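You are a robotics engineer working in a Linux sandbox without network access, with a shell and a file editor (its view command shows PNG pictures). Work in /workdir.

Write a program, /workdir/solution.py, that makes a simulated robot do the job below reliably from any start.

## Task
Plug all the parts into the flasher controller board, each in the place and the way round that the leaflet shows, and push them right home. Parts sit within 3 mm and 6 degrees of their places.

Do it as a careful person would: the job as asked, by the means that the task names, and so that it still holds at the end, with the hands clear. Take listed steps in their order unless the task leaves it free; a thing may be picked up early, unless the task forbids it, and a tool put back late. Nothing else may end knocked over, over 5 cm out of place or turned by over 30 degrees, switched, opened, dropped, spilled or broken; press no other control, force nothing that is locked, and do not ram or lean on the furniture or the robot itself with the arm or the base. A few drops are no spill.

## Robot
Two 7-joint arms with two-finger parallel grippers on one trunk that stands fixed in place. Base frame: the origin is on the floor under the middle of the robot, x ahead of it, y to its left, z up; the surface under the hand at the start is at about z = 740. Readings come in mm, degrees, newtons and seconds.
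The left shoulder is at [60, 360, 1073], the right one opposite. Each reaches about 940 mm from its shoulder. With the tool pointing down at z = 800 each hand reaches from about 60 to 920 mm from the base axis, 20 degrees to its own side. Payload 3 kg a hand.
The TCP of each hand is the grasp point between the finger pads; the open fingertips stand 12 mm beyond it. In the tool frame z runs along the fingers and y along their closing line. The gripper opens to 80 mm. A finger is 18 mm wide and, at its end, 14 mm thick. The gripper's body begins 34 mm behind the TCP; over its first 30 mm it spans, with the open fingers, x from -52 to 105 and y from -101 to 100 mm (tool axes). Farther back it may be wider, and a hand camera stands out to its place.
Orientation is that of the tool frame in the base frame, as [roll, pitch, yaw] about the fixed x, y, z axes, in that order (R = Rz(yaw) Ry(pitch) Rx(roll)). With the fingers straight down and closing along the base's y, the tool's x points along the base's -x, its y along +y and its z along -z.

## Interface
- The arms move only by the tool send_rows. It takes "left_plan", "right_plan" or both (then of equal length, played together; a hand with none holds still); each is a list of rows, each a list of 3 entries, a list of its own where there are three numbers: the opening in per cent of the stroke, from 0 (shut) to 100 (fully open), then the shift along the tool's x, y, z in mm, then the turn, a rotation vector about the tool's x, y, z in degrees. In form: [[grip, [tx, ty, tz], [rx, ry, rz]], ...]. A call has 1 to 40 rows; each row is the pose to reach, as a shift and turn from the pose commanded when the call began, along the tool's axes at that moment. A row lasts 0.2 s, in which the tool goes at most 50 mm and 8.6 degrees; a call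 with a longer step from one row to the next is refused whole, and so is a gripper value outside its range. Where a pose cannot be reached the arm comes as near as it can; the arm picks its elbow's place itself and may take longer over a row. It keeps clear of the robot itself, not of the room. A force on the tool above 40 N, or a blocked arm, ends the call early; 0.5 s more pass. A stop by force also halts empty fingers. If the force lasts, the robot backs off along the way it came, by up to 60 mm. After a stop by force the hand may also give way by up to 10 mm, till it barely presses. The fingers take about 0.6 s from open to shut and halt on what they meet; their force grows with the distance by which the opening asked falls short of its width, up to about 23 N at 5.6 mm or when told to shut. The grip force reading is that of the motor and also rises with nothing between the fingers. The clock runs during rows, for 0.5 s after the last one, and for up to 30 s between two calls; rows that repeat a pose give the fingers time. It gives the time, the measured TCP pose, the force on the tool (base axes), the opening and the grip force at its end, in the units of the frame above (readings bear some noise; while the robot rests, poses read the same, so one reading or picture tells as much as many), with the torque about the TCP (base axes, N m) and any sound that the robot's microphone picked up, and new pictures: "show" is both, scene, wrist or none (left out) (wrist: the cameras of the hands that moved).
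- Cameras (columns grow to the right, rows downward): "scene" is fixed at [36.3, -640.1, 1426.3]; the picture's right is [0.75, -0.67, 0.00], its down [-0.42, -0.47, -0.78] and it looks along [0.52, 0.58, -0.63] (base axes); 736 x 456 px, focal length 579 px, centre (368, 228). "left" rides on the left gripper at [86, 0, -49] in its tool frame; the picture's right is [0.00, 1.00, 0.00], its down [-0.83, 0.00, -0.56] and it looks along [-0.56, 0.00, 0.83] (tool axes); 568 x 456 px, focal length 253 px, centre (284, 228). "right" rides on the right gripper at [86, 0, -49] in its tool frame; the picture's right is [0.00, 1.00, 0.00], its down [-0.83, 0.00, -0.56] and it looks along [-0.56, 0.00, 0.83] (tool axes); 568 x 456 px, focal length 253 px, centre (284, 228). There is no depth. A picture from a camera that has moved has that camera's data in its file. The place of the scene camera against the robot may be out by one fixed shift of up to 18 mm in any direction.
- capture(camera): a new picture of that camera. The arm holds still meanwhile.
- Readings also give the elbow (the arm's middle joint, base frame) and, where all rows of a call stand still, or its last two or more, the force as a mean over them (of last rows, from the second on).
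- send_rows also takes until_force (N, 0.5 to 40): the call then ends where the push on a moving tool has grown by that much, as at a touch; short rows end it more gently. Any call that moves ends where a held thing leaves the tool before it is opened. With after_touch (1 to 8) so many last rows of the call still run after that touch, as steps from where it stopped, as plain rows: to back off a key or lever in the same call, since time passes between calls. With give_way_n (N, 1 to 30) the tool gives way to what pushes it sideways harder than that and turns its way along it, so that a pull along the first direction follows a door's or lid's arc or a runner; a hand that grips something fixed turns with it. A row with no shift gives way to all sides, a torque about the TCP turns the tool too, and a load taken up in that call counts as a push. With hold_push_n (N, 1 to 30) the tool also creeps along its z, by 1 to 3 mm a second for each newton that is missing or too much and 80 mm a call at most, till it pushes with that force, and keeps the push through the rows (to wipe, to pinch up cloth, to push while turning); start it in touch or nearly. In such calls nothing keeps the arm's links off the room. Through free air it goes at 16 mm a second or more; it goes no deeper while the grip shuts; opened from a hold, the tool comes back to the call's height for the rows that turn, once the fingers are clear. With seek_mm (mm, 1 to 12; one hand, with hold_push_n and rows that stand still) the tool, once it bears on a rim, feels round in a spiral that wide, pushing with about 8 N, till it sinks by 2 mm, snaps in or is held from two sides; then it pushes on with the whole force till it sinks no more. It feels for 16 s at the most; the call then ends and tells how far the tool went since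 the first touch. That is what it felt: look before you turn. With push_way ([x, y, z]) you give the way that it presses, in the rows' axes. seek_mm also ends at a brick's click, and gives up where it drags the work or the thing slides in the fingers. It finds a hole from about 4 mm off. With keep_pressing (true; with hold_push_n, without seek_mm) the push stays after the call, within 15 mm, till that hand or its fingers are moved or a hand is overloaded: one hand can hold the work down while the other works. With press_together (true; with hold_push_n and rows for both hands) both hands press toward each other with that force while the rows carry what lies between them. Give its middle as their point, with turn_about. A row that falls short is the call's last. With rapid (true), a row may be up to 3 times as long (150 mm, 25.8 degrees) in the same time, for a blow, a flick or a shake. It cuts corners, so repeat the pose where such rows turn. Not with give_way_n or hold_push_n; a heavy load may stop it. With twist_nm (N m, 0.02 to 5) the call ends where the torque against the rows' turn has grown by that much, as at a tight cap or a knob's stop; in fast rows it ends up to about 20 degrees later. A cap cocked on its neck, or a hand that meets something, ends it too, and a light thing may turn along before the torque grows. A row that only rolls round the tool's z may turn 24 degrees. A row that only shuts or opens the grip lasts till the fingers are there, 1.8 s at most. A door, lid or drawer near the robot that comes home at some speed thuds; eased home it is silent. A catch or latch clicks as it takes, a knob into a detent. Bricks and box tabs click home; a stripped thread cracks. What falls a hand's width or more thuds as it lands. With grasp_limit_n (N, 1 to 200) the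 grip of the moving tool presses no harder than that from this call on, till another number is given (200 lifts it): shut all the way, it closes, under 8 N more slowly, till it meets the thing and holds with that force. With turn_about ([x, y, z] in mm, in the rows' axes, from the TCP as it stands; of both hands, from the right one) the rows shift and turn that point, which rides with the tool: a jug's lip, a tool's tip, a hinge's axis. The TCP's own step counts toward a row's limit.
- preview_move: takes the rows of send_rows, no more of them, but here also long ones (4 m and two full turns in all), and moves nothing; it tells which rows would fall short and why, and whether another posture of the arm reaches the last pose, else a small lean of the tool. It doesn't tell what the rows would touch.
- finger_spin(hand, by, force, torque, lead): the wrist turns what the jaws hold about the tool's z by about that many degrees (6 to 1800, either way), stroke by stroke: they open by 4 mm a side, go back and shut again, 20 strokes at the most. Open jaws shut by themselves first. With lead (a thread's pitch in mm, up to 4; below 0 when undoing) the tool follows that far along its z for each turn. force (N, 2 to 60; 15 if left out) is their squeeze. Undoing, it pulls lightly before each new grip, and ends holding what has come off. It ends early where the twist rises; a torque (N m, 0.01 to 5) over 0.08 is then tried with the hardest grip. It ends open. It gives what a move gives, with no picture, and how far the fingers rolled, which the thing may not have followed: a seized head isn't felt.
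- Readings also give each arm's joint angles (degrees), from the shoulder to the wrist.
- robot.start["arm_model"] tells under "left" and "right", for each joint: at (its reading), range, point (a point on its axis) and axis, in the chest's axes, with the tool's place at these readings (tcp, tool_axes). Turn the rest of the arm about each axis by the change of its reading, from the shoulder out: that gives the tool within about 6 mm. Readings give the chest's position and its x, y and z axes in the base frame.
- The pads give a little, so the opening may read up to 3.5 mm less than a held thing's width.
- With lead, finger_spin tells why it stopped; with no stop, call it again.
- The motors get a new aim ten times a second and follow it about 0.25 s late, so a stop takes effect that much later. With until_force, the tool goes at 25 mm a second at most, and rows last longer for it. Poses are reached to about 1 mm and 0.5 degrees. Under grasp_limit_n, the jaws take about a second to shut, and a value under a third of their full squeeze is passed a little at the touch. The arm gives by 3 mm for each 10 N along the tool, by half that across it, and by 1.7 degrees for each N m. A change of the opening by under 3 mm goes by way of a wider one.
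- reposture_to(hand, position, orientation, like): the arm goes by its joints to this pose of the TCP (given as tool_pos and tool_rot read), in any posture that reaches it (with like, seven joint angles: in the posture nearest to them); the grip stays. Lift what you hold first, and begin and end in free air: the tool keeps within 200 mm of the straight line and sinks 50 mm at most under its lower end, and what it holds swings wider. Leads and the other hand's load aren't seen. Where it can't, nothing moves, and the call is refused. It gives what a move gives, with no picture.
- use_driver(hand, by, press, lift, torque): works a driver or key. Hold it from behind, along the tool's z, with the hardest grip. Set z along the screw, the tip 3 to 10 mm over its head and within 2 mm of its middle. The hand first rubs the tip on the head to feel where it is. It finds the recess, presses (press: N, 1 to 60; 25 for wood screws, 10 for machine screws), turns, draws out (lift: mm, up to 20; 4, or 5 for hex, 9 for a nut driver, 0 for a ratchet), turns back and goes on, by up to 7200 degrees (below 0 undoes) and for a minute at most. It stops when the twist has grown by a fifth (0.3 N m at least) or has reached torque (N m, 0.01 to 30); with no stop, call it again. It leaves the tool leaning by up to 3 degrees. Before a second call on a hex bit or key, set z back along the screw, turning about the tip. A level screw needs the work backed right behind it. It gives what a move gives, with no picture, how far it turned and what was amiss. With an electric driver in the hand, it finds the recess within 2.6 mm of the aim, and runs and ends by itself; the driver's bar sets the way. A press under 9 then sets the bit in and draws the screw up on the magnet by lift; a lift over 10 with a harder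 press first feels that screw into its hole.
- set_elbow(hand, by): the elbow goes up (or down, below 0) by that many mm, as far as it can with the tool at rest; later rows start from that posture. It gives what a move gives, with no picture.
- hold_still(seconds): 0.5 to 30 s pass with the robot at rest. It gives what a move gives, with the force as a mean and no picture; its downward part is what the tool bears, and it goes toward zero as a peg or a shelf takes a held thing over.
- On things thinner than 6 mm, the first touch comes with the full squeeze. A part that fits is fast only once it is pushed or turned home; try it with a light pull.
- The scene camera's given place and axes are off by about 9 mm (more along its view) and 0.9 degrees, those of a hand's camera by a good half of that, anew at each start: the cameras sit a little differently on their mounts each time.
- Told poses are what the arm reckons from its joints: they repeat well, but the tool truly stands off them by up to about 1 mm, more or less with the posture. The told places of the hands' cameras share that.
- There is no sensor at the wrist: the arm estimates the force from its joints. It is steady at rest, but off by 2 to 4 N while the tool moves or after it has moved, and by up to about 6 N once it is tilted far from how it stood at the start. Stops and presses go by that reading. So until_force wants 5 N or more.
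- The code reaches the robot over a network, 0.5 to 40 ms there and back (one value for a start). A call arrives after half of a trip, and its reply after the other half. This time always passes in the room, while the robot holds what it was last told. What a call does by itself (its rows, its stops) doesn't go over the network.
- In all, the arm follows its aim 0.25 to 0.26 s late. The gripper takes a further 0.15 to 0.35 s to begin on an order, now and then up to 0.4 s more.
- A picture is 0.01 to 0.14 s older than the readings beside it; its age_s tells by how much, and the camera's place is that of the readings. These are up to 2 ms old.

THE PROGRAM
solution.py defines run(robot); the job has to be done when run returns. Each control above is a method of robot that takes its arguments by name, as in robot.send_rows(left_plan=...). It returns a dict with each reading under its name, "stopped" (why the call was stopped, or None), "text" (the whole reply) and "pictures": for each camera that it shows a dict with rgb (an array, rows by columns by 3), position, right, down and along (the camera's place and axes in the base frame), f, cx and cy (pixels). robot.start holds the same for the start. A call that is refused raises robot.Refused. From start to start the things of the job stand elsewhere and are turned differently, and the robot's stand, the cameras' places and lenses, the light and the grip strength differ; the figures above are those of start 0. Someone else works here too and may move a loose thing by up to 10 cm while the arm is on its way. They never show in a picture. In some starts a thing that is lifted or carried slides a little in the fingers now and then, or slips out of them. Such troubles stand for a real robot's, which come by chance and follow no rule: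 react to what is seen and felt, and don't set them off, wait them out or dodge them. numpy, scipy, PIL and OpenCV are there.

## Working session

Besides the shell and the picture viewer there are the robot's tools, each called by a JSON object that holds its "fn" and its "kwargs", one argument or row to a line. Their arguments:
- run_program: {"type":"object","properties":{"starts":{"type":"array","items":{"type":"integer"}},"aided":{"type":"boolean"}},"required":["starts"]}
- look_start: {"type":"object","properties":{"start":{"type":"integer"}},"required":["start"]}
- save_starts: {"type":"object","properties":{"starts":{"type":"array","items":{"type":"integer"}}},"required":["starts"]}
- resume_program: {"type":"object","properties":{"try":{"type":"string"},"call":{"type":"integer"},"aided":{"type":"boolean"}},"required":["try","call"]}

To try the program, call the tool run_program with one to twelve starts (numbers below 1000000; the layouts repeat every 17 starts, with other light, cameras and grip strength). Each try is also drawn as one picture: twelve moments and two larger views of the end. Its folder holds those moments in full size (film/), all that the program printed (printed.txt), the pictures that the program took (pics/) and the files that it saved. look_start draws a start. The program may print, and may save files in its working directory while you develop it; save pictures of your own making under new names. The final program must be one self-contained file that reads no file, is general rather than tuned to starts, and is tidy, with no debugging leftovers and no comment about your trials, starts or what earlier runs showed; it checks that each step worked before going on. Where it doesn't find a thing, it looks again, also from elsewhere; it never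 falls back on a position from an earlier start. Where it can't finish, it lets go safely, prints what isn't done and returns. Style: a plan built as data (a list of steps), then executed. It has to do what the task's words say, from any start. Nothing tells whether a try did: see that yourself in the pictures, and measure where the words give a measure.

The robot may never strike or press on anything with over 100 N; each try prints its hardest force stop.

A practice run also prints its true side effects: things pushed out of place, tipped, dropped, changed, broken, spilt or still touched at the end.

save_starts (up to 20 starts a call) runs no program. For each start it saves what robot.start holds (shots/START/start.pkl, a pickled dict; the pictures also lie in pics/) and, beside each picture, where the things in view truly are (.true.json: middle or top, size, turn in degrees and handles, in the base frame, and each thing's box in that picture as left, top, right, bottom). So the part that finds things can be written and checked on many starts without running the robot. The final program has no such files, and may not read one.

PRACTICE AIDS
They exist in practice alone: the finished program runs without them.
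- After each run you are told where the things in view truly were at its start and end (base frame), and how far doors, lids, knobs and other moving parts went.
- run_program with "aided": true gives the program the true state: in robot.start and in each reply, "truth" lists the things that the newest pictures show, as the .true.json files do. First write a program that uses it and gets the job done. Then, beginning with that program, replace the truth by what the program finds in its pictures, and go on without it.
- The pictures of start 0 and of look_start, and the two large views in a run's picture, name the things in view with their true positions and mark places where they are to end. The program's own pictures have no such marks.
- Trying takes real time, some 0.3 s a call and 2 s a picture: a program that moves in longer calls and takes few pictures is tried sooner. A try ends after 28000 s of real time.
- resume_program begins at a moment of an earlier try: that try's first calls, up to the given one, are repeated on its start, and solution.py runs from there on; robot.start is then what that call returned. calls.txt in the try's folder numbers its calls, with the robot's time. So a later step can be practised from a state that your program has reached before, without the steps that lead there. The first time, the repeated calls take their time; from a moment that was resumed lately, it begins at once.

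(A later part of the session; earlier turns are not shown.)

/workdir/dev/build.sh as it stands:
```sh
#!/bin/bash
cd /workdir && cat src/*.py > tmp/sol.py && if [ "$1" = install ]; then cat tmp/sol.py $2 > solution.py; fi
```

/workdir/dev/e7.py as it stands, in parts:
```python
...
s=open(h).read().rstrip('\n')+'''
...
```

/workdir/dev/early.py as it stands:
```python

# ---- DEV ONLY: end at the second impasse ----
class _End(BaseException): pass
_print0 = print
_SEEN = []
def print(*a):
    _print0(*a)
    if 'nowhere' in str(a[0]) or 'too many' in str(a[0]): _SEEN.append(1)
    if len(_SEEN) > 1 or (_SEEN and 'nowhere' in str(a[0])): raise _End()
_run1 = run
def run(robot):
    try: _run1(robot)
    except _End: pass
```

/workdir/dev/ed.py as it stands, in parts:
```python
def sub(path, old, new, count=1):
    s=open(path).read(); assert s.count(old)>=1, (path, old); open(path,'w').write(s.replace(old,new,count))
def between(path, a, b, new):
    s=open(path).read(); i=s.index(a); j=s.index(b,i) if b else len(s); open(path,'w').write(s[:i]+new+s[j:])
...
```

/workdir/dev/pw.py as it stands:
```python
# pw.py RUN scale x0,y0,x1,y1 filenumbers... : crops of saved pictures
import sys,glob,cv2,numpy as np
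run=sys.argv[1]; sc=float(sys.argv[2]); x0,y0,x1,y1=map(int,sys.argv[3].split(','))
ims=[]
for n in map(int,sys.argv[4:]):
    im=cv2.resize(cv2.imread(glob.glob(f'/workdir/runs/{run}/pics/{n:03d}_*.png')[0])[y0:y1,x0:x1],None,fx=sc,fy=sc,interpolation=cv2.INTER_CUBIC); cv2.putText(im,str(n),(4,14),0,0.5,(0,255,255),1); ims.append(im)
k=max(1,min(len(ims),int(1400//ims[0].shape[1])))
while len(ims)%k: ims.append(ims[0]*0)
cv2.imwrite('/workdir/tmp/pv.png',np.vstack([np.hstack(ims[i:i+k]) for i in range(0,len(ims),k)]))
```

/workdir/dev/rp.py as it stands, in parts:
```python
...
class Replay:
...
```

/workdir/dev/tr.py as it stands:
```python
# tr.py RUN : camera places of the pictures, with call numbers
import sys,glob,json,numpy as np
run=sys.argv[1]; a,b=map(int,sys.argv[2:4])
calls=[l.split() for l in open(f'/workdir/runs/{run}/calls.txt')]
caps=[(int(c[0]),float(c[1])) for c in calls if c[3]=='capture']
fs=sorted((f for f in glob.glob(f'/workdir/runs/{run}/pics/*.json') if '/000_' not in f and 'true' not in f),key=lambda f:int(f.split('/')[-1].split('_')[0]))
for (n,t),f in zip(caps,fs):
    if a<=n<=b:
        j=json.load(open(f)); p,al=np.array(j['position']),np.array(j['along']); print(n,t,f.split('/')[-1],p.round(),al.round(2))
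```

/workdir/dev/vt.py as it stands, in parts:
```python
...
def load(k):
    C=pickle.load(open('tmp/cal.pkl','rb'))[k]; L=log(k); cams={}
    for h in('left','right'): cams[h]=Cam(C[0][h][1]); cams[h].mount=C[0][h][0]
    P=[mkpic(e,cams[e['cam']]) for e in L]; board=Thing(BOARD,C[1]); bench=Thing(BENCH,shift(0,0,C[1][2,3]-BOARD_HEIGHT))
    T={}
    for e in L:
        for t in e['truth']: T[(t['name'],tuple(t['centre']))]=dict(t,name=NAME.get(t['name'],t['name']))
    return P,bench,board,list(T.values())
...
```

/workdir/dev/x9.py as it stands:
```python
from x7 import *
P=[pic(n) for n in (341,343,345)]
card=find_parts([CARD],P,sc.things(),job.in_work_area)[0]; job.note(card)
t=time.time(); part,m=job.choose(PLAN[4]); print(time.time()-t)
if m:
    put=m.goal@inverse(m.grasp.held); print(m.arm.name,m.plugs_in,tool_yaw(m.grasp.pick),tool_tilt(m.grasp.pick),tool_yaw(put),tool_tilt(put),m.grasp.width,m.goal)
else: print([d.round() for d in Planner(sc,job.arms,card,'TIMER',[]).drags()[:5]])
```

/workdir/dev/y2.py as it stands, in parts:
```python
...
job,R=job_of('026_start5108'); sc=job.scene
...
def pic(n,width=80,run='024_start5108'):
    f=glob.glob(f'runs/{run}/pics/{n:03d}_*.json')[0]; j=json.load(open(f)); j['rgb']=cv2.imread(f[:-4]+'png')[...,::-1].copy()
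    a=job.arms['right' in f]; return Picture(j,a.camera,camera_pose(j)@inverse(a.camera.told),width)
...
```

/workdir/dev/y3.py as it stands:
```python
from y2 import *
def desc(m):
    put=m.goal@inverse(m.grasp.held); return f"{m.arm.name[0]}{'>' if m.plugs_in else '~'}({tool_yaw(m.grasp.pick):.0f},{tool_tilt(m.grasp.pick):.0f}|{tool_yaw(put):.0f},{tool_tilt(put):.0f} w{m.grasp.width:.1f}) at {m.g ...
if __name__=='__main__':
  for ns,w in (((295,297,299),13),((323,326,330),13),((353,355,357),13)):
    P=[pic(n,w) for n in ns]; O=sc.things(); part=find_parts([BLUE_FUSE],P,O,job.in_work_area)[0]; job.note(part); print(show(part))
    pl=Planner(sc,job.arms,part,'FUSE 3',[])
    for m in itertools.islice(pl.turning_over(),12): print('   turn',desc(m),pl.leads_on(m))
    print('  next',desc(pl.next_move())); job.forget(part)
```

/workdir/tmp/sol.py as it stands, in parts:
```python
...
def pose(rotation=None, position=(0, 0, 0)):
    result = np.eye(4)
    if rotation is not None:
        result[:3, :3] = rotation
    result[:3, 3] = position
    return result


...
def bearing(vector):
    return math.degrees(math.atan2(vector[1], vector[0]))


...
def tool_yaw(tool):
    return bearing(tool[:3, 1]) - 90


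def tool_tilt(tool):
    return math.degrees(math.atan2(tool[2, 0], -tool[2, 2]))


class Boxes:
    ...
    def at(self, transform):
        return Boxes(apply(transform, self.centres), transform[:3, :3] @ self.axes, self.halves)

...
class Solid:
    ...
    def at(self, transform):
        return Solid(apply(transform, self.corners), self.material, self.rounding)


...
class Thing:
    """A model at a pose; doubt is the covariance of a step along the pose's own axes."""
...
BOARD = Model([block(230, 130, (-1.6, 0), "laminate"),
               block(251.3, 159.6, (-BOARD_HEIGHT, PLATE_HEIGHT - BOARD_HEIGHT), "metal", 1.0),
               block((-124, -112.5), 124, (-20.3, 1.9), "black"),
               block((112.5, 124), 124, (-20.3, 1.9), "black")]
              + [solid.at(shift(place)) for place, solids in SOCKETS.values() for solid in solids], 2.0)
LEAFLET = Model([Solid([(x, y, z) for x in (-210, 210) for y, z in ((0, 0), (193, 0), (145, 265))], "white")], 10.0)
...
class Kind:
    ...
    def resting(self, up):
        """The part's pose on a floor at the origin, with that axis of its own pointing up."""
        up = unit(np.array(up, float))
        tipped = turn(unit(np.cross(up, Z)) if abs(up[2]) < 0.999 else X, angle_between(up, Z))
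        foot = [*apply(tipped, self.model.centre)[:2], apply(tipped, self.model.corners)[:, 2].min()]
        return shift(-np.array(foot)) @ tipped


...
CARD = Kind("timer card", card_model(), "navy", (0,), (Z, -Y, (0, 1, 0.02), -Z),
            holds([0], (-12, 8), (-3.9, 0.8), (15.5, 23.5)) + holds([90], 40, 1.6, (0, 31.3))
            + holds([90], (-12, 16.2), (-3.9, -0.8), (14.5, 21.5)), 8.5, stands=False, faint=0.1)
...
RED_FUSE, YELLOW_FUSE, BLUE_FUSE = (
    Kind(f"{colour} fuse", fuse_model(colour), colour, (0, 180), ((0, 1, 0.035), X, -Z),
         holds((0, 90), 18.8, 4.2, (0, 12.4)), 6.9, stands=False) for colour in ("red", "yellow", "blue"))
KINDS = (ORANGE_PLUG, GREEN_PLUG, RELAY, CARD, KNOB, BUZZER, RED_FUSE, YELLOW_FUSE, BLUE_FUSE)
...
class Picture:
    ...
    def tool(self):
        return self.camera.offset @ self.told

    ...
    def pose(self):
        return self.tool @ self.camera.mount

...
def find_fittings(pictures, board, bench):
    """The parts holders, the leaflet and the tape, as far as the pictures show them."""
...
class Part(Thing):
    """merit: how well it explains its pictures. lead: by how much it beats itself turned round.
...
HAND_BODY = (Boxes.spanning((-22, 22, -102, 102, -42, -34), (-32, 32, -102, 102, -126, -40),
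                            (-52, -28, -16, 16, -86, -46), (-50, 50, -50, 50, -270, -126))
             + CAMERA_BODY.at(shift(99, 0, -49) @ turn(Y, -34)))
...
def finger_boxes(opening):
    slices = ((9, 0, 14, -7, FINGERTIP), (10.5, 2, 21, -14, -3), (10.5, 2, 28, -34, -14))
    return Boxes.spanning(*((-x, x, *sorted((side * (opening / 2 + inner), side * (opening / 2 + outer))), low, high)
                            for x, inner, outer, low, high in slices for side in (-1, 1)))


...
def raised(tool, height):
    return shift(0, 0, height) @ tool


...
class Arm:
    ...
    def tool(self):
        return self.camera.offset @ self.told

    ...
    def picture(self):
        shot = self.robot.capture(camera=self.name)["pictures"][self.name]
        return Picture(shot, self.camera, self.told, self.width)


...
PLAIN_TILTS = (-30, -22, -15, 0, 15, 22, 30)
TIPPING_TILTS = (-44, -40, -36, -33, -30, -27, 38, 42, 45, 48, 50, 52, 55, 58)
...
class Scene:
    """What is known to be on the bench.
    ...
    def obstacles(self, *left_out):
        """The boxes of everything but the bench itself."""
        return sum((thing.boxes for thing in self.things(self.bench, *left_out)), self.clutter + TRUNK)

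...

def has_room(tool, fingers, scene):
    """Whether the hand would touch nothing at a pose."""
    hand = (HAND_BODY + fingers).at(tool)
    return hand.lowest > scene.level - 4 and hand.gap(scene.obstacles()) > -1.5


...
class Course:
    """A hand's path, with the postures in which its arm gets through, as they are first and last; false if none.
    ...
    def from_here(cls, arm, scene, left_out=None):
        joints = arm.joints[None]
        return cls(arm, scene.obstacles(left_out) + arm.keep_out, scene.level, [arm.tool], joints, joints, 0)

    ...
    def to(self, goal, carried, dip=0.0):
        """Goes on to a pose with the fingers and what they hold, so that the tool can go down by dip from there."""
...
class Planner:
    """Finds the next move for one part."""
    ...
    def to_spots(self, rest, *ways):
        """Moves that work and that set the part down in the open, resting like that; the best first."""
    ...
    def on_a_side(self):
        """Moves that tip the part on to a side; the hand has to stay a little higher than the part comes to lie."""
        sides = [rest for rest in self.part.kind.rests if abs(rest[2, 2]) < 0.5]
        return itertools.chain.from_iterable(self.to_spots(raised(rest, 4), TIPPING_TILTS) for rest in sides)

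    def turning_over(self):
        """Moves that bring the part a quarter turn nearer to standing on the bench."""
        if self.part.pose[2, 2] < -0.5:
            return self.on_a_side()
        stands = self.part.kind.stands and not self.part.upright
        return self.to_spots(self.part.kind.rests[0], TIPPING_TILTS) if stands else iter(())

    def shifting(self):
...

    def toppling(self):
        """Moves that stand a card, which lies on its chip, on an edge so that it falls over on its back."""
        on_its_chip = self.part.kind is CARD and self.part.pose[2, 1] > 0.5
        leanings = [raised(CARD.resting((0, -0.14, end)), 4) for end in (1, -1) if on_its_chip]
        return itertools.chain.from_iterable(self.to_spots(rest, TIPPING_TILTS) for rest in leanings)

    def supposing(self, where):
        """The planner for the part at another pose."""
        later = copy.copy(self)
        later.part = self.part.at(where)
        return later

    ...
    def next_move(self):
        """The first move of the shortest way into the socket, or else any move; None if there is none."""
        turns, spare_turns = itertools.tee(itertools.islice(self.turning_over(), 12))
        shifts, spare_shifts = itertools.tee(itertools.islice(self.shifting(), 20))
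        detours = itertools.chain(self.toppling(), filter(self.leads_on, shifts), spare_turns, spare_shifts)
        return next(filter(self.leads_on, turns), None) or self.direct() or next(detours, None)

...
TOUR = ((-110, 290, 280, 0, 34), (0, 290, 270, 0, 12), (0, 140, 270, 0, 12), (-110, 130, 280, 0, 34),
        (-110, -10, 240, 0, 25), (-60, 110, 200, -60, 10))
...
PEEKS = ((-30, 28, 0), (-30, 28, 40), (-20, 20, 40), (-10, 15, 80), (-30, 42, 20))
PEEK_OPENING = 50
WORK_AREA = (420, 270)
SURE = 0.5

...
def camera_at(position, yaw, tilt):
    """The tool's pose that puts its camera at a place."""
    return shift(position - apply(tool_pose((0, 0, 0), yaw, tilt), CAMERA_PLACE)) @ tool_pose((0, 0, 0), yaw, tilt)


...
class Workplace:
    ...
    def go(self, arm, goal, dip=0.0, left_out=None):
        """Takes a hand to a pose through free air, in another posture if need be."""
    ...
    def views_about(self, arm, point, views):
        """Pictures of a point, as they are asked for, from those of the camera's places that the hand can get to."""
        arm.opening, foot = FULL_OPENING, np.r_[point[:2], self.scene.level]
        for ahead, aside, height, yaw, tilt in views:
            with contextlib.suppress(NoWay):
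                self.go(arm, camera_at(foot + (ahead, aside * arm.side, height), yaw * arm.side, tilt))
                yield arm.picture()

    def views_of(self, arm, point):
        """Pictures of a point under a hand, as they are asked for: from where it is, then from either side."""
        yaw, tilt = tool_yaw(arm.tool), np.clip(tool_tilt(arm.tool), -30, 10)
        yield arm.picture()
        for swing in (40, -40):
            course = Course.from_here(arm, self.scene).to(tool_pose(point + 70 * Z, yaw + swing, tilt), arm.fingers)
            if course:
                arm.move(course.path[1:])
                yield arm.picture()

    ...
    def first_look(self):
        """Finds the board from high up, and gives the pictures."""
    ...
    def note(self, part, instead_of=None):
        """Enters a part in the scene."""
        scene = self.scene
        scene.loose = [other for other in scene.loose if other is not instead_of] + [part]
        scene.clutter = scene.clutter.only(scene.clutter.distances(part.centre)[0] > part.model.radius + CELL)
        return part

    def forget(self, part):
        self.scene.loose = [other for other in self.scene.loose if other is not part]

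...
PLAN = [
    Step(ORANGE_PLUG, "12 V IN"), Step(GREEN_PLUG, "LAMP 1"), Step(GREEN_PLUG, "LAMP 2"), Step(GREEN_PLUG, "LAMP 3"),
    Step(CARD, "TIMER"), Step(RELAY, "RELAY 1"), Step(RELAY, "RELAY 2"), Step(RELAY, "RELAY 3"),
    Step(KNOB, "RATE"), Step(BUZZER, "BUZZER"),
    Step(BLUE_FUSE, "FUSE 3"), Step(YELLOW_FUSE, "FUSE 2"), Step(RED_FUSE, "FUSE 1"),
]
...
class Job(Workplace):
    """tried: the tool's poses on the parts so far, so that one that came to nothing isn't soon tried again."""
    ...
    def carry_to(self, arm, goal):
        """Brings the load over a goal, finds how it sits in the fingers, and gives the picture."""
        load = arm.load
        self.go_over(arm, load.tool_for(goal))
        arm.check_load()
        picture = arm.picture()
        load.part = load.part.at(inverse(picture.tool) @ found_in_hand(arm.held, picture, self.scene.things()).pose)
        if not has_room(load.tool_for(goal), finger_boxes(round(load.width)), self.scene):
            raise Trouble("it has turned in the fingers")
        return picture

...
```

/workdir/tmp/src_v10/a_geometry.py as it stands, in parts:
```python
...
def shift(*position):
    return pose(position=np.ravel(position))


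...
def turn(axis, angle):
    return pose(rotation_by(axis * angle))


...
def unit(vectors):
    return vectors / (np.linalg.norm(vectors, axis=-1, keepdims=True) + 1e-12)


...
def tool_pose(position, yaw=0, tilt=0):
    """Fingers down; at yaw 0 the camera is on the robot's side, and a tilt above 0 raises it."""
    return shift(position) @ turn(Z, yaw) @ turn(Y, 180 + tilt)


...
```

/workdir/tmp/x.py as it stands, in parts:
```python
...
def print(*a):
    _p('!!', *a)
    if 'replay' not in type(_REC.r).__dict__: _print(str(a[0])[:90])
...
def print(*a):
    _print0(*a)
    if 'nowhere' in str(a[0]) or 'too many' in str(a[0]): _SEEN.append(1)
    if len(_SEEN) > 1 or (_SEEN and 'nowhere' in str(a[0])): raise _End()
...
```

```bash
cd /workdir; python3 dev/tr.py 024_start5108 505 580; grep -n reposture runs/024_start5108/calls.txt | awk -F'[: ]' '$2>500 && $2<590' | tr '\n' ';'; python3 dev/pw.py 024_start5108 0.6 0,0,568,456 563 565 567 571 573 575 591 593 595 599 601 603
```

```text
506 952.0 556_left.json [344. 127. 940.] [ 0.16 -0.01 -0.99]
508 953.7 558_left.json [278. 150. 895.] [ 0.54 -0.14 -0.83]
510 956.5 560_left.json [358. 206. 905.] [ 0.07 -0.43 -0.9 ]
512 960.3 562_left.json [503. 334. 940.] [ 0.16 -0.   -0.99]
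514 962.0 564_left.json [439. 358. 895.] [ 0.54 -0.15 -0.83]
516 964.8 566_left.json [518. 412. 905.] [ 0.08 -0.43 -0.9 ]
520 973.8 570_right.json [ 539. -138.  941.] [ 0.16 -0.   -0.99]
522 975.5 573_right.json [ 474. -163.  895.] [ 0.54  0.15 -0.83]
524 978.3 575_right.json [ 553. -218.  904.] [ 0.08  0.44 -0.9 ]
528 985.0 579_left.json [334. 230. 938.] [ 0.16  0.   -0.99]
530 986.8 581_left.json [269. 256. 895.] [ 0.54 -0.15 -0.83]
532 989.5 583_left.json [348. 311. 904.] [ 0.08 -0.44 -0.9 ]
534 993.1 585_left.json [333.   9. 939.] [ 0.16  0.   -0.99]
536 994.8 587_left.json [268.  35. 895.] [ 0.54 -0.15 -0.83]
538 997.6 589_left.json [349.  90. 905.] [ 0.07 -0.44 -0.9 ]
540 1002.8 591_left.json [502. 231. 940.] [ 0.17 -0.   -0.99]
542 1004.6 593_left.json [438. 256. 896.] [ 0.54 -0.15 -0.83]
544 1007.3 595_left.json [518. 310. 904.] [ 0.08 -0.44 -0.9 ]
546 1010.8 597_left.json [504.  10. 940.] [ 0.15 -0.   -0.99]
548 1012.6 599_left.json [438.  35. 894.] [ 0.54 -0.15 -0.83]
550 1015.3 601_left.json [519.  90. 905.] [ 0.07 -0.44 -0.9 ]
552 1019.0 603_left.json [331. 450. 938.] [ 0.17 -0.   -0.99]
554 1022.2 605_left.json [349. 530. 906.] [ 0.07 -0.43 -0.9 ]
558 1029.2 610_right.json [ 332. -210.  939.] [ 0.16 -0.   -0.99]
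560 1031.0 612_right.json [ 268. -235.  895.] [ 0.54  0.14 -0.83]
562 1033.7 614_right.json [ 348. -290.  905.] [ 0.08  0.44 -0.9 ]
566 1041.4 618_left.json [663. 231. 938.] [ 0.16 -0.   -0.99]
568 1044.5 620_left.json [598. 255. 896.] [ 0.54 -0.14 -0.83]
570 1048.9 622_left.json [678. 310. 904.] [ 0.08 -0.44 -0.9 ]
572 1053.5 624_left.json [598.  35. 896.] [ 0.54 -0.15 -0.83]
574 1058.3 626_left.json [678.  91. 904.] [ 0.08 -0.44 -0.9 ]
576 1063.5 628_left.json [553. -10. 900.] [ 0.66  0.12 -0.74]
578 1066.9 630_left.json [503. 450. 939.] [ 0.16 -0.   -0.99]
580 1068.6 632_left.json [438. 475. 895.] [ 0.55 -0.15 -0.83]
504:504 948.1 s reposture_to;518:518 968.7 s reposture_to;526:526 982.3 s reposture_to;556:556 1026.5 s reposture_to;564:564 1037.5 s reposture_to;584:584 1075.3 s reposture_to;Traceback (most recent call last):
  File "/workdir/dev/pw.py", line 6, in <module>
    im=cv2.resize(cv2.imread(glob.glob(f'/workdir/runs/{run}/pics/{n:03d}_*.png')[0])[y0:y1,x0:x1],None,fx=sc,fy=sc,interpolation=cv2.INTER_CUBIC); cv2.putText(im,str(n),(4,14),0,0.5,(0,255,255),1); ims.append(im)
                             ~~~~~~~~~~~~~~~~~~~~~~~~~~~~~~~~~~~~~~~~~~~~~~~~~~~~^^^
IndexError: list index out of range
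```

```bash
cd /workdir; python3 dev/tr.py 024_start5108 462 505; cd dev; cat > y8.py <<'EOF'
from y2 import *
fs=sorted(int(f.split('/')[-1].split('_')[0]) for f in glob.glob('runs/024_start5108/pics/*.json'))
old=list(sc.fittings); print('first',[(t.model is LEAFLET,t.pose[:3,3].round(1),round(bearing(t.pose[:3,0]),1)) for t in old])
def gap(tool,obs): return round((HAND_BODY+finger_boxes(80)).at(tool).gap(obs,60),1)
Lf=[t for t in old if t.model is LEAFLET][0]
for a,b in ((517,554),(655,694)):
  P=[pic(n) for n in fs if a<=n<=b]; F=find_fittings(P,sc.board,sc.bench); print(len(P),[(t.model is LEAFLET,t.pose[:3,3].round(1),round(bearing(t.pose[:3,0]),1)) for t in F])
for n in fs:
    if 590<n<632 or 285<n<300: p=pic(n); print(n,p.tool[:3,3].round(),round(tool_yaw(p.tool)),round(tool_tilt(p.tool)),gap(p.tool,Lf.boxes))
EOF
timeout 500 python3 y8.py
```

```text
462 883.3 511_left.json [324. 176. 873.] [ 0.24 -0.24 -0.94]
464 885.5 513_left.json [298. 133. 882.] [ 0.41 -0.04 -0.91]
466 888.7 515_left.json [367. 201. 884.] [ 0.04 -0.4  -0.91]
472 898.4 521_left.json [ 520.  260. 1200.] [ 0.16 -0.   -0.99]
475 901.9 524_right.json [ 519. -260. 1200.] [ 0.16 -0.   -0.99]
478 908.2 527_left.json [ 423.  410. 1018.] [-0. -0. -1.]
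480 910.0 529_left.json [ 533.  410. 1008.] [ 0.38 -0.01 -0.92]
482 911.7 531_left.json [ 534.  259. 1008.] [ 0.38  0.01 -0.93]
484 913.5 533_left.json [ 423.  250. 1018.] [ 0.   -0.01 -1.  ]
486 915.2 535_left.json [423. 109. 977.] [ 0.16  0.   -0.99]
488 917.8 537_left.json [473. 230. 939.] [ 0.2  -0.35 -0.91]
492 924.9 541_right.json [ 423. -171. 1018.] [ 0.  0. -1.]
494 926.7 544_right.json [ 533. -171. 1009.] [ 0.38 -0.   -0.93]
496 928.4 546_right.json [ 533.  -21. 1008.] [ 0.38 -0.   -0.93]
498 930.2 548_right.json [ 423.  -10. 1018.] [ 0.01 -0.   -1.  ]
500 931.9 550_right.json [423. 129. 978.] [ 0.15  0.   -0.99]
502 934.5 552_right.json [473.   8. 938.] [ 0.21  0.35 -0.91]
first [(False, array([533.6, 332.7, 739.9]), 90.0), (False, array([ 568.8, -137.1,  739.9]), 97.6), (True, array([701.5, 183.7, 739.9]), -92.9), (False, array([ 549. , -214. ,  739.9]), -89.9)]
14 [(False, array([533.4, 332.7, 739.9]), 90.0), (False, array([ 568.3, -136.8,  739.9]), 97.5), (True, array([701.3, 183.9, 739.9]), -92.9), (False, array([ 765. , -213.5,  739.9]), -90.0)]
17 [(False, array([533.5, 332.6, 739.9]), 90.0), (False, array([ 568.1, -136.6,  739.9]), 97.7), (True, array([720.4, 179.6, 739.9]), -91.4), (False, array([ 765. , -211.7,  739.9]), -89.8)]
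286 [682. 192. 859.] 0 25 25.1
289 [643. 195. 846.] -15 0 60
291 [653. 196. 844.] -80 8 15.3
295 [646. 188. 806.] 29 0 28.8
297 [646. 188. 820.] 69 0 12.0
299 [645. 188. 819.] -10 0 60
591 [560. 231. 859.] 0 25 60
593 [521. 233. 847.] -15 0 60
595 [532. 233. 844.] -80 8 60
597 [561.  10. 858.] 0 25 60
599 [521.  13. 845.] -15 0 60
601 [532.  13. 844.] -80 8 60
603 [389. 450. 857.] 0 24 60
605 [363. 453. 845.] -80 8 60
610 [ 389. -209.  858.] 0 25 60
612 [ 352. -212.  846.] 15 0 60
614 [ 361. -212.  844.] 80 8 60
618 [720. 231. 858.] 0 25 -7.2
620 [681. 233. 847.] -15 0 44.1
622 [692. 233. 844.] -80 8 -16.5
624 [681.  12. 846.] -15 0 34.2
626 [692.  14. 844.] -80 8 -27.0
628 [643.   6. 863.] 10 -8 60
630 [560. 450. 858.] 0 25 60
```

```bash
cd /workdir/dev; grep -n -A14 'def gap' ../src/a_geometry.py; python3 - <<'EOF'
from ed import *
sub(h,'''def has_room(tool, fingers, scene):
    """Whether the hand would touch nothing at a pose."""
    hand = (HAND_BODY + fingers).at(tool)
    return hand.lowest > scene.level - 4 and hand.gap(scene.obstacles()) > -1.5
''','''def has_room(tool, fingers, scene, margin):
    """Whether the hand would be that far from everything at a pose."""
    hand = (HAND_BODY + fingers).at(tool)
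    return hand.lowest > scene.level + margin - 2.5 and hand.gap(scene.obstacles()) > margin
''')
sub(j,'''finger_boxes(round(load.width)), self.scene):''','''finger_boxes(round(load.width)), self.scene, -1.5):''')
sub(i,'''            with contextlib.suppress(NoWay):
                self.go(arm, camera_at(foot + (ahead, aside * arm.side, height), yaw * arm.side, tilt))
                yield arm.picture()
''','''            tool = camera_at(foot + (ahead, aside * arm.side, height), yaw * arm.side, tilt)
            if has_room(tool, arm.fingers, self.scene, VIEW_ROOM):
                with contextlib.suppress(NoWay):
                    self.go(arm, tool)
                    yield arm.picture()
''')
sub(i,'''            course = Course.from_here(arm, self.scene).to(tool_pose(point + 70 * Z, yaw + swing, tilt), arm.fingers)
            if course:
''','''            tool = tool_pose(point + 70 * Z, yaw + swing, tilt)
            course = Course.from_here(arm, self.scene).to(tool, arm.fingers)
            if course and has_room(tool, arm.fingers, self.scene, VIEW_ROOM):
''')
sub(i,'''PEEK_OPENING = 50
''','''PEEK_OPENING = 50
VIEW_ROOM = 5.0
''')
sub(h,'''        if self.part.pose[2, 2] < -0.5:
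            return self.on_a_side()
        stands = self.part.kind.stands and not self.part.upright
        return self.to_spots(self.part.kind.rests[0], TIPPING_TILTS) if stands else iter(())
''','''        kind = self.part.kind
        if self.part.upright or not kind.stands:
            return iter(())
        return self.on_a_side() if self.part.pose[2, 2] < -0.5 else self.to_spots(kind.rests[0], TIPPING_TILTS)
''')
between(h,'    def toppling(self):','    def supposing','''    def toppling(self):
        """Moves that leave a thin part aslant on an edge so that it falls flat; a card, with its chip upward."""
        kind, up = self.part.kind, self.part.pose[2, :3]
        if kind is CARD and up[1] > 0.5:
            for end in (1, -1):
                yield from self.to_spots(raised(kind.resting((0, -0.14, end)), 4), TIPPING_TILTS)
        elif not kind.stands and not self.part.upright and -0.9 < up[1] < 0.5:
            aslant = kind.resting(unit(up * (1, 0, 1)) - Y)
            yield from self.to_spots(raised(aslant, 4), PLAIN_TILTS, [0], [*kind.holds, kind.lengthwise])

''')
sub(h,'''itertools.chain(self.toppling(), filter(self.leads_on, shifts), spare_turns, spare_shifts)''','''itertools.chain(self.toppling(), spare_turns, filter(self.leads_on, shifts), spare_shifts)''')
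sub(c,'''(0, 12.4)), 6.9, stands=False) for colour in ("red", "yellow", "blue"))''','''(0, 12.4)), 6.9, stands=False, faint=0.08) for colour in ("red", "yellow", "blue"))''')
EOF
cat >> y3.py <<'EOF'
  for up in (X,-X,(0,.3,-1),(0,-.5,-1)):
    for at in ((374,142),(646,188),(500,-20)):
      for yaw in (10,70):
        part=Part(BLUE_FUSE.model,shift(*at,sc.level)@turn(Z,yaw)@BLUE_FUSE.resting(up),kind=BLUE_FUSE); job.note(part); m=Planner(sc,job.arms,part,'FUSE 3',[]).next_move(); print(up,at,yaw,m and desc(m)); job.forget(part)
EOF
timeout 550 python3 y3.py; timeout 200 python3 x9.py | head -4
```

```text
151:    def gap(self, other, enough=30.0):
152-        """The least gap to another set, by separating axes; below 0 where they overlap."""
153-        reach = np.linalg.norm(self.halves, axis=1)[:, None] + enough
154-        mine, theirs = np.nonzero(other.distances(self.centres) < reach)
155-        if not len(mine):
156-            return enough
157-        a, b = self.axes[mine].transpose(0, 2, 1), other.axes[theirs].transpose(0, 2, 1)
158-        crossed = np.cross(a[:, :, None], b[:, None]).reshape(-1, 9, 3)
159-        length = np.linalg.norm(crossed, axis=2, keepdims=True)
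160-        crossed = np.where(length > 1e-3, crossed / (length + 1e-9), a[:, :1])
161-        ways = np.concatenate([a, b, crossed], axis=1)
162-        apart = np.abs(ways @ (other.centres[theirs] - self.centres[mine])[:, :, None])
163-        apart -= np.abs(ways @ self.axes[mine]) @ self.halves[mine][:, :, None]
164-        apart -= np.abs(ways @ other.axes[theirs]) @ other.halves[theirs][:, :, None]
165-        return min(enough, float(apart.max(axis=1).min()))
('blue fuse', [645.8, 188.8, 749.7], [-0.0, 0.01, -1.0], np.float64(0.65))
  next l~(30,-0|-90,-0 w4.2) at [374. 142. 753.] up [ 0.  0. -1.] worth 19.5
('blue fuse', [374.3, 142.1, 749.7], [0.0, -0.0, -1.0], np.float64(0.64))
  next l~(-45,-0|-135,45 w18.8) at [373. 125. 754.] up [ 0.  -0.7 -0.7] worth 16.7
('blue fuse', [373.9, 124.9, 749.7], [0.0, 0.01, -1.0], np.float64(0.62))
  next l~(-135,30|0,-15 w18.8) at [372. 126. 754.] up [ 0.  -0.7 -0.7] worth 17.0
[1. 0. 0.] (374, 142) 10 l~(-80,30|-45,-15 w19.3) at [376. 128. 752.] up [ 0.7 -0.7  0. ] worth 17.4
[1. 0. 0.] (374, 142) 70 l>(-110,52|-90,-38 w4.2) at [493. 126. 776.] up [-0.  0.  1.] worth 12.7
[1. 0. 0.] (646, 188) 10 l~(10,15|-0,15 w4.2) at [377. 142. 750.] up [1. 0. 0.] worth 20.0
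[1. 0. 0.] (646, 188) 70 l~(-20,22|-90,-23 w19.3) at [377. 142. 752.] up [ 0.7 -0.7  0. ] worth 17.4
[1. 0. 0.] (500, -20) 10 r~(-80,15|45,-30 w19.3) at [516. -48. 752.] up [ 0.7 -0.7  0. ] worth 17.5
[1. 0. 0.] (500, -20) 70 r~(70,-15|45,-15 w4.2) at [520. -48. 750.] up [1. 0. 0.] worth 19.6
[-1. -0. -0.] (374, 142) 10 l~(-80,30|-45,-15 w19.3) at [372. 124. 752.] up [-0.7 -0.7  0. ] worth 17.4
[-1. -0. -0.] (374, 142) 70 l~(-20,30|-0,-15 w19.3) at [374. 123. 752.] up [-0.7 -0.7  0. ] worth 18.2
[-1. -0. -0.] (646, 188) 10 None
[-1. -0. -0.] (646, 188) 70 l~(-20,22|-90,-23 w19.3) at [371. 142. 752.] up [-0.7 -0.7  0. ] worth 17.4
[-1. -0. -0.] (500, -20) 10 r~(-80,15|45,-30 w19.3) at [520. -52. 752.] up [-0.7 -0.7  0. ] worth 17.5
[-1. -0. -0.] (500, -20) 70 None
(0, 0.3, -1) (374, 142) 10 l~(-80,-30|0,32 w18.8) at [376. 126. 754.] up [ 0.  -0.7 -0.7] worth 15.8
(0, 0.3, -1) (374, 142) 70 l~(-20,-15|45,47 w18.8) at [391. 335. 754.] up [ 0.  -0.7 -0.7] worth 16.4
(0, 0.3, -1) (646, 188) 10 l~(10,15|0,15 w4.2) at [374. 142. 753.] up [ 0.  0. -1.] worth 19.0
(0, 0.3, -1) (646, 188) 70 l~(-20,15|-0,32 w18.8) at [374. 142. 753.] up [ 0.  0. -1.] worth 16.8
(0, 0.3, -1) (500, -20) 10 l~(-80,15|-0,32 w18.8) at [374.  78. 753.] up [ 0.  0. -1.] worth 16.1
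(0, 0.3, -1) (500, -20) 70 r~(70,-15|45,-15 w4.2) at [518. -50. 753.] up [ 0.  0. -1.] worth 17.5
(0, -0.5, -1) (374, 142) 10 l~(-80,-15|-0,3 w18.8) at [376. 126. 754.] up [ 0.  -0.7 -0.7] worth 17.9
(0, -0.5, -1) (374, 142) 70 l~(-20,-15|0,3 w18.8) at [376. 126. 754.] up [ 0.  -0.7 -0.7] worth 17.9
(0, -0.5, -1) (646, 188) 10 None
(0, -0.5, -1) (646, 188) 70 l~(-20,15|-0,33 w18.8) at [376. 142. 754.] up [ 0.  -0.7 -0.7] worth 17.1
(0, -0.5, -1) (500, -20) 10 l~(-80,15|-0,33 w18.8) at [376.  78. 754.] up [ 0.  -0.7 -0.7] worth 16.0
(0, -0.5, -1) (500, -20) 70 None
[array([-0.15,  0.18,  0.23]), array([ 0.15, -0.18, -0.24])] [682.99 -79.82 766.75]
0.5356676578521729
right False -0.047914003084869705 15.000000000000002 0.19219067202890017 7.381092987610639 40.0 [[   0.     -0.71    0.71  524.81]
 [  -1.     -0.      0.   -210.02]
```

```bash
cd /workdir/dev; cat > y9.py <<'EOF'
from rp import *
def job(run):
    R=Replay(run); jb=Job(R,PLAN); jb.first_look(); sc=jb.scene; foot=np.r_[sc.board.pose[:2,3],sc.level]
    return run,sum(t.model is LEAFLET for t in sc.fittings),[round((HAND_BODY+finger_boxes(80)).at(camera_at(foot+(a,b*arm.side,h),y*arm.side,t)).gap(sc.obstacles(),99)) for arm in jb.arms for a,b,h,y,t in TOUR]
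if __name__=='__main__':
    from multiprocessing import Pool
    with Pool(2) as pool:
        for o in pool.imap(job,sys.argv[1:]): print(*o,flush=True)
EOF
timeout 570 python3 y9.py $(ls ../runs | grep -E '^(018|019)') | awk '{print}' | cut -c1-90
cd /workdir; python3 - <<'EOF'
import pickle,numpy as np
def plain(x):
    if isinstance(x,dict): return {k:plain(v) for k,v in x.items() if k not in('truth','text')}
    if isinstance(x,(list,tuple,np.ndarray)): return [plain(v) for v in x]
    return x.item() if isinstance(x,np.generic) else x
log,_=pickle.load(open('runs/026_start5108/rec.pkl','rb'))
open('dev/res.py','w').write('''

# ---- DEV ONLY: resume with ten parts placed ----
_START = %r
_init = Job.__init__
def _resumed(s, robot, plan):
    now = dict(robot.start); robot.start = _START
    _init(s, robot, plan)
    s.arms[0].reading.update({k: v for k, v in now.items() if k != 'pictures'})
    s.scene = Scene(Thing(BOARD, shift(533, 120, 766.6) @ turn(Z, -90)), {step.socket: step.kind for step in plan[:10]})
Job.__init__ = _resumed
_through = Job.work_through
Job.work_through = lambda s, plan: _through(s, plan[10:])
''' % plain(log[0][2]))
EOF
cat dev/rec.py dev/res.py > tmp/x.py; dev/build.sh install tmp/x.py; sed -n 240,247p runs/024_start5108/calls.txt
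```

```text
018_start102 1 [99, 99, 99, 99, 99, 84, 99, 99, 99, 99, 99, 84]
018_start103 1 [99, 99, 99, 99, 99, 84, 99, 99, 99, 99, 99, 84]
018_start105 1 [99, 99, 99, 99, 99, 85, 99, 99, 99, 99, 99, 84]
018_start106 1 [99, 99, 99, 99, 99, 84, 99, 99, 99, 99, 99, 84]
018_start107 1 [99, 99, 99, 99, 99, 84, 99, 99, 99, 99, 99, 85]
018_start109 1 [99, 99, 99, 99, 99, 84, 99, 99, 99, 99, 99, 85]
018_start110 1 [99, 99, 99, 99, 99, 84, 99, 99, 99, 99, 99, 84]
018_start111 1 [99, 99, 99, 99, 99, 84, 99, 99, 99, 99, 99, 85]
018_start112 1 [99, 99, 99, 99, 99, 84, 99, 99, 99, 99, 99, 84]
018_start113 1 [99, 99, 99, 99, 99, 84, 99, 99, 99, 99, 99, 84]
018_start114 1 [99, 99, 99, 99, 99, 84, 99, 99, 99, 99, 99, 85]
018_start130 1 [99, 99, 99, 99, 99, 85, 99, 99, 99, 99, 99, 84]
019_start104 1 [99, 99, 99, 99, 99, 84, 99, 99, 99, 99, 99, 84]
019_start108 1 [99, 99, 99, 99, 99, 84, 99, 99, 99, 99, 99, 84]
019_start115 1 [99, 99, 99, 99, 99, 85, 99, 99, 99, 99, 99, 84]
019_start116 1 [99, 99, 99, 99, 99, 84, 99, 99, 99, 99, 99, 85]
019_start117 1 [99, 99, 99, 99, 99, 84, 99, 99, 99, 99, 99, 85]
019_start118 1 [99, 99, 99, 99, 99, 84, 99, 99, 99, 99, 99, 84]
019_start119 1 [99, 99, 99, 99, 99, 84, 99, 99, 99, 99, 99, 85]
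019_start120 1 [99, 99, 99, 99, 99, 85, 99, 99, 99, 99, 99, 84]
019_start123 1 [99, 99, 99, 99, 99, 84, 99, 99, 99, 99, 99, 84]
019_start127 1 [99, 99, 99, 99, 99, 84, 99, 99, 99, 99, 99, 85]
019_start128 1 [99, 99, 99, 99, 99, 84, 99, 99, 99, 99, 99, 84]
019_start131 1 [99, 99, 99, 99, 99, 84, 99, 99, 99, 99, 99, 84]
240 463.0 s send_rows
241 464.5 s send_rows
242 465.8 s send_rows
243 468.4 s send_rows
244 469.1 s reposture_to
245 471.3 s send_rows
246 471.3 s capture
247 472.6 s send_rows
```

{"fn": "resume_program", "kwargs": {
  "try": "024_start5108",
  "call": 245,
  "aided": true
}}

```text
start 5108: the program ran to its end; ended at 761 s after 159 calls; force stops 0; side effects: none; picture: runs/027_start5108/film.png
truly, at the start (base frame, mm): relay middle [649.0, 250.0, 758.0], turned 135.0 degrees; red fuse middle [420.0, 247.0, 742.0], turned -31.0 degrees; green terminal plug middle [332.0, 335.0, 751.0], turned -109.0 degrees; relay middle [529.0, 395.0, 758.0], turned -42.0 degrees; yellow fuse middle [399.0, -108.0, 742.0], turned 130.0 degrees; green terminal plug middle [534.0, 260.0, 751.0], turned 179.0 degrees; relay middle [368.0, 201.0, 758.0], turned 8.0 degrees; blue fuse middle [655.0, 192.0, 742.0], turned -154.0 degrees; green terminal plug middle [674.0, -61.0, 751.0], turned -101.0 degrees; orange terminal plug middle [571.0, -159.0, 760.0], turned 98.0 degrees; timer card middle [612.0, -154.0, 769.0], turned -82.0 degrees; buzzer middle [421.0, 165.0, 752.0], turned 118.0 degrees; black knob middle [337.0, -16.0, 749.0], turned 175.0 degrees; parts holder middle [533.0, 332.0, 748.0], turned -90.0 degrees; parts holder middle [568.0, -137.0, 748.0], turned -82.0 degrees; leaflet middle [795.0, 179.0, 873.0], turned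 -93.0 degrees
truly, at the end (base frame, mm): relay middle [535.0, 211.0, 786.0], turned -90.0 degrees; red fuse middle [493.0, 210.0, 779.0], turned 90.0 degrees; green terminal plug middle [577.0, 126.0, 779.0], turned -90.0 degrees; relay middle [535.0, 126.0, 786.0], turned -90.0 degrees; yellow fuse middle [493.0, 168.0, 779.0], turned 90.0 degrees; green terminal plug middle [577.0, 210.0, 779.0], turned -90.0 degrees; relay middle [535.0, 168.0, 786.0], turned -90.0 degrees; blue fuse middle [493.0, 126.0, 779.0], turned 90.0 degrees; green terminal plug middle [577.0, 168.0, 779.0], turned -90.0 degrees; orange terminal plug middle [577.0, 32.0, 780.0], turned -90.0 degrees; timer card middle [535.0, 58.0, 789.0], turned -90.0 degrees; buzzer middle [495.0, 80.0, 780.0], turned 90.0 degrees; black knob middle [495.0, 28.0, 783.0], turned 178.0 degrees; parts holder middle [533.0, 332.0, 748.0], turned -90.0 degrees; parts holder middle [568.0, -137.0, 748.0], turned -82.0 degrees; leaflet middle [795.0, 179.0, 873.0], turned -93.0 degrees
blue fuse into FUSE 3: it isn't where it was
All the parts are plugged in.
```

```bash
cd /workdir; head -30 runs/027_start5108/log.txt | cut -c1-170; cat dev/drop.py; grep -n 'stop' runs/024_start5103/printed.txt | head; ls runs/024_start5103; python3 dev/tr.py 024_start5103 262 300;  python3 dev/tr.py 024_start5104 235 262
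```

```text
[33]   looked 14 False doubts 0 missing [] last ('blue fuse', array([646., 189., 749.]), np.float64(0.58))
[33] stock 3 0.92 0.89 0.58 []
[33] FUSE 3 [646. 189. 749.] up -1.0 l~(30,-0|-90,0 w4+9)
[43]   look [-0.3  0.2  0.7] merit 0.62 lead 0.0 calls 6
[49]   held [-0.1  0.  -0.3] [ 0.   0.4 -0. ] true [-0.6 -0.6  0.5]
[58]   look [0.2 0.  0.5] merit 0.65 lead 0.0 calls 4
[58] FUSE 3 [373. 142. 750.] up -1.0 l~(-0,30|-0,-14 w19+9)
[62]   look [ 0.4 -0.1 -0. ] merit 0.62 lead 0.0 calls 1
[71]   held [ 0.   0.  -0.1] [ 0.  -0.6 -0. ] true [ 0.7 -0.2 -0.1]
[76] !! blue fuse into FUSE 3: it isn't where it was
[83]   looked 3 [374. 126.] doubts 0 missing [] last ('blue fuse', array([365., 126., 742.]), np.float64(0.91))
[83] FUSE 3 [365. 126. 742.] up 0.0 r>(-1,48|0,-40 w19+9)
[88]   look [ 0.2  0.2 -0.1] merit 0.96 lead 0.0 calls 1
[95]   held [0.4 0.  0.4] [-0.2 -0.3  0. ] true [ 0.2 -0.5  0.2]
[98]   push True off [ 0.1  0.3 -0.6] snap 
[101]   seat True [ 0.   0.2  0.2 -0.  -0.1 -0. ] merit 0.74 calls 1
[101] FUSE 2 [ 400. -108.  742.] up 0.0 r>(-141,-33|-180,55 w19+9)
[105]   look [-0.1  0.3  0.1] merit 0.74 lead 0.0 calls 1
[112]   held [-0.1  0.  -0.6] [-0.1  0.9  0. ] true [0.1 0.4 0.4]
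[115]   push True off [-0.5  0.1 -0.9] snap seek
[118]   seat True [-0.   0.6  0.  -0.4 -0.  -0.1] merit 0.68 calls 1
[118] FUSE 1 [420. 247. 742.] up 0.0 l~(60,15|0,15 w19+9)
[123]   look [ 0.3  0.4 -0.1] merit 0.95 lead 0.0 calls 1
[130]   held [-0.2  0.  -0.4] [-0.  -0.7 -0. ] true [1.  0.4 0.5]
[136]   look [-0.2  0.3 -0.1] merit 0.96 lead 0.0 calls 1
[136] FUSE 1 [390. 286. 742.] up 0.0 r>(-0,-30|-180,58 w19+9)
[141]   look [-0.6 -0.3 -0. ] merit 1.01 lead 0.0 calls 1
[149]   held [-0.1 -0.  -0. ] [ 0.   0.1 -0. ] true [-0.4  0.4 -0.9]
[152]   push True off [ 0.3  0.4 -0.9] snap 
[155]   seat True [ 0.1  0.6  0.  -0.4  0.   0.2] merit 0.73 calls 1

# ---- DEV ONLY: lets parts go on the way, to try the recovery ----
_DROP = dict(armed=False, done=set(), rng=None)
_oc2 = Job.carry_to
def _carry2(s, arm, goal):
    if _DROP['rng'] is None: _DROP['rng'] = np.random.default_rng(int(abs(s.scene.board.pose[:2, 3].sum()) * 1000))
    key = len(s.scene.placed); kind = arm.load.part.kind
    if key not in _DROP['done']:
        _DROP['done'].add(key); _DROP['armed'] = _DROP['rng'].random() < (0.9 if kind is CARD else 0.5)
    try: return _oc2(s, arm, goal)
    finally: _DROP['armed'] = False
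Job.carry_to = _carry2
_om = Arm.move
def _move2(arm, path):
    if not (_DROP['armed'] and arm.load and len(path) > 2): return _om(arm, path)
    _DROP['armed'] = False; k = int(_DROP['rng'].integers(1, len(path)))
    _om(arm, path[:k]); arm.grip(arm.width + 8); arm.grip(0); _p('  DROP', arm.load.part.kind.name, arm.tool[:3, 3].round())
    raise Trouble('dropped for practice')
Arm.move = _move2
calls.txt
film
film.png
pics
printed.txt
solution.py
264 521.6 302_right.json [535. -74. 816.] [ 0.97  0.   -0.23]
266 524.1 304_right.json [ 566. -138.  849.] [ 0.69  0.58 -0.43]
270 532.5 308_right.json [ 719. -107.  852.] [ 0.55  0.1  -0.83]
280 554.1 319_right.json [889. -79. 852.] [-0.55 -0.1  -0.83]
284 561.4 323_right.json [ 713. -118.  896.] [ 0.54  0.15 -0.83]
286 564.3 325_right.json [ 792. -172.  906.] [ 0.08  0.43 -0.9 ]
288 567.6 328_right.json [667. -73. 900.] [ 0.66 -0.11 -0.74]
292 579.2 332_right.json [ 873. -173.  900.] [ 0.13  0.02 -0.99]
300 597.1 340_right.json [534. -31. 811.] [ 0.98 -0.   -0.18]
235 457.2 271_left.json [453. 383. 854.] [ 0.   -0.54 -0.84]
241 465.4 277_left.json [454. 383. 854.] [-0.   -0.54 -0.84]
246 475.2 282_right.json [455. 192. 805.] [-0.02  0.9  -0.44]
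253 488.8 290_right.json [536. 126. 937.] [ 0.39 -0.01 -0.92]
259 499.4 296_right.json [538. 126. 936.] [ 0.38 -0.01 -0.92]
```

```bash
cd /workdir; cp -r src tmp/src_v11; dev/build.sh; cp tmp/sol.py tmp/final_v11.py
cat dev/rec.py dev/drop.py dev/early.py > tmp/x.py; dev/build.sh install tmp/x.py
```

```text
(no output)
```

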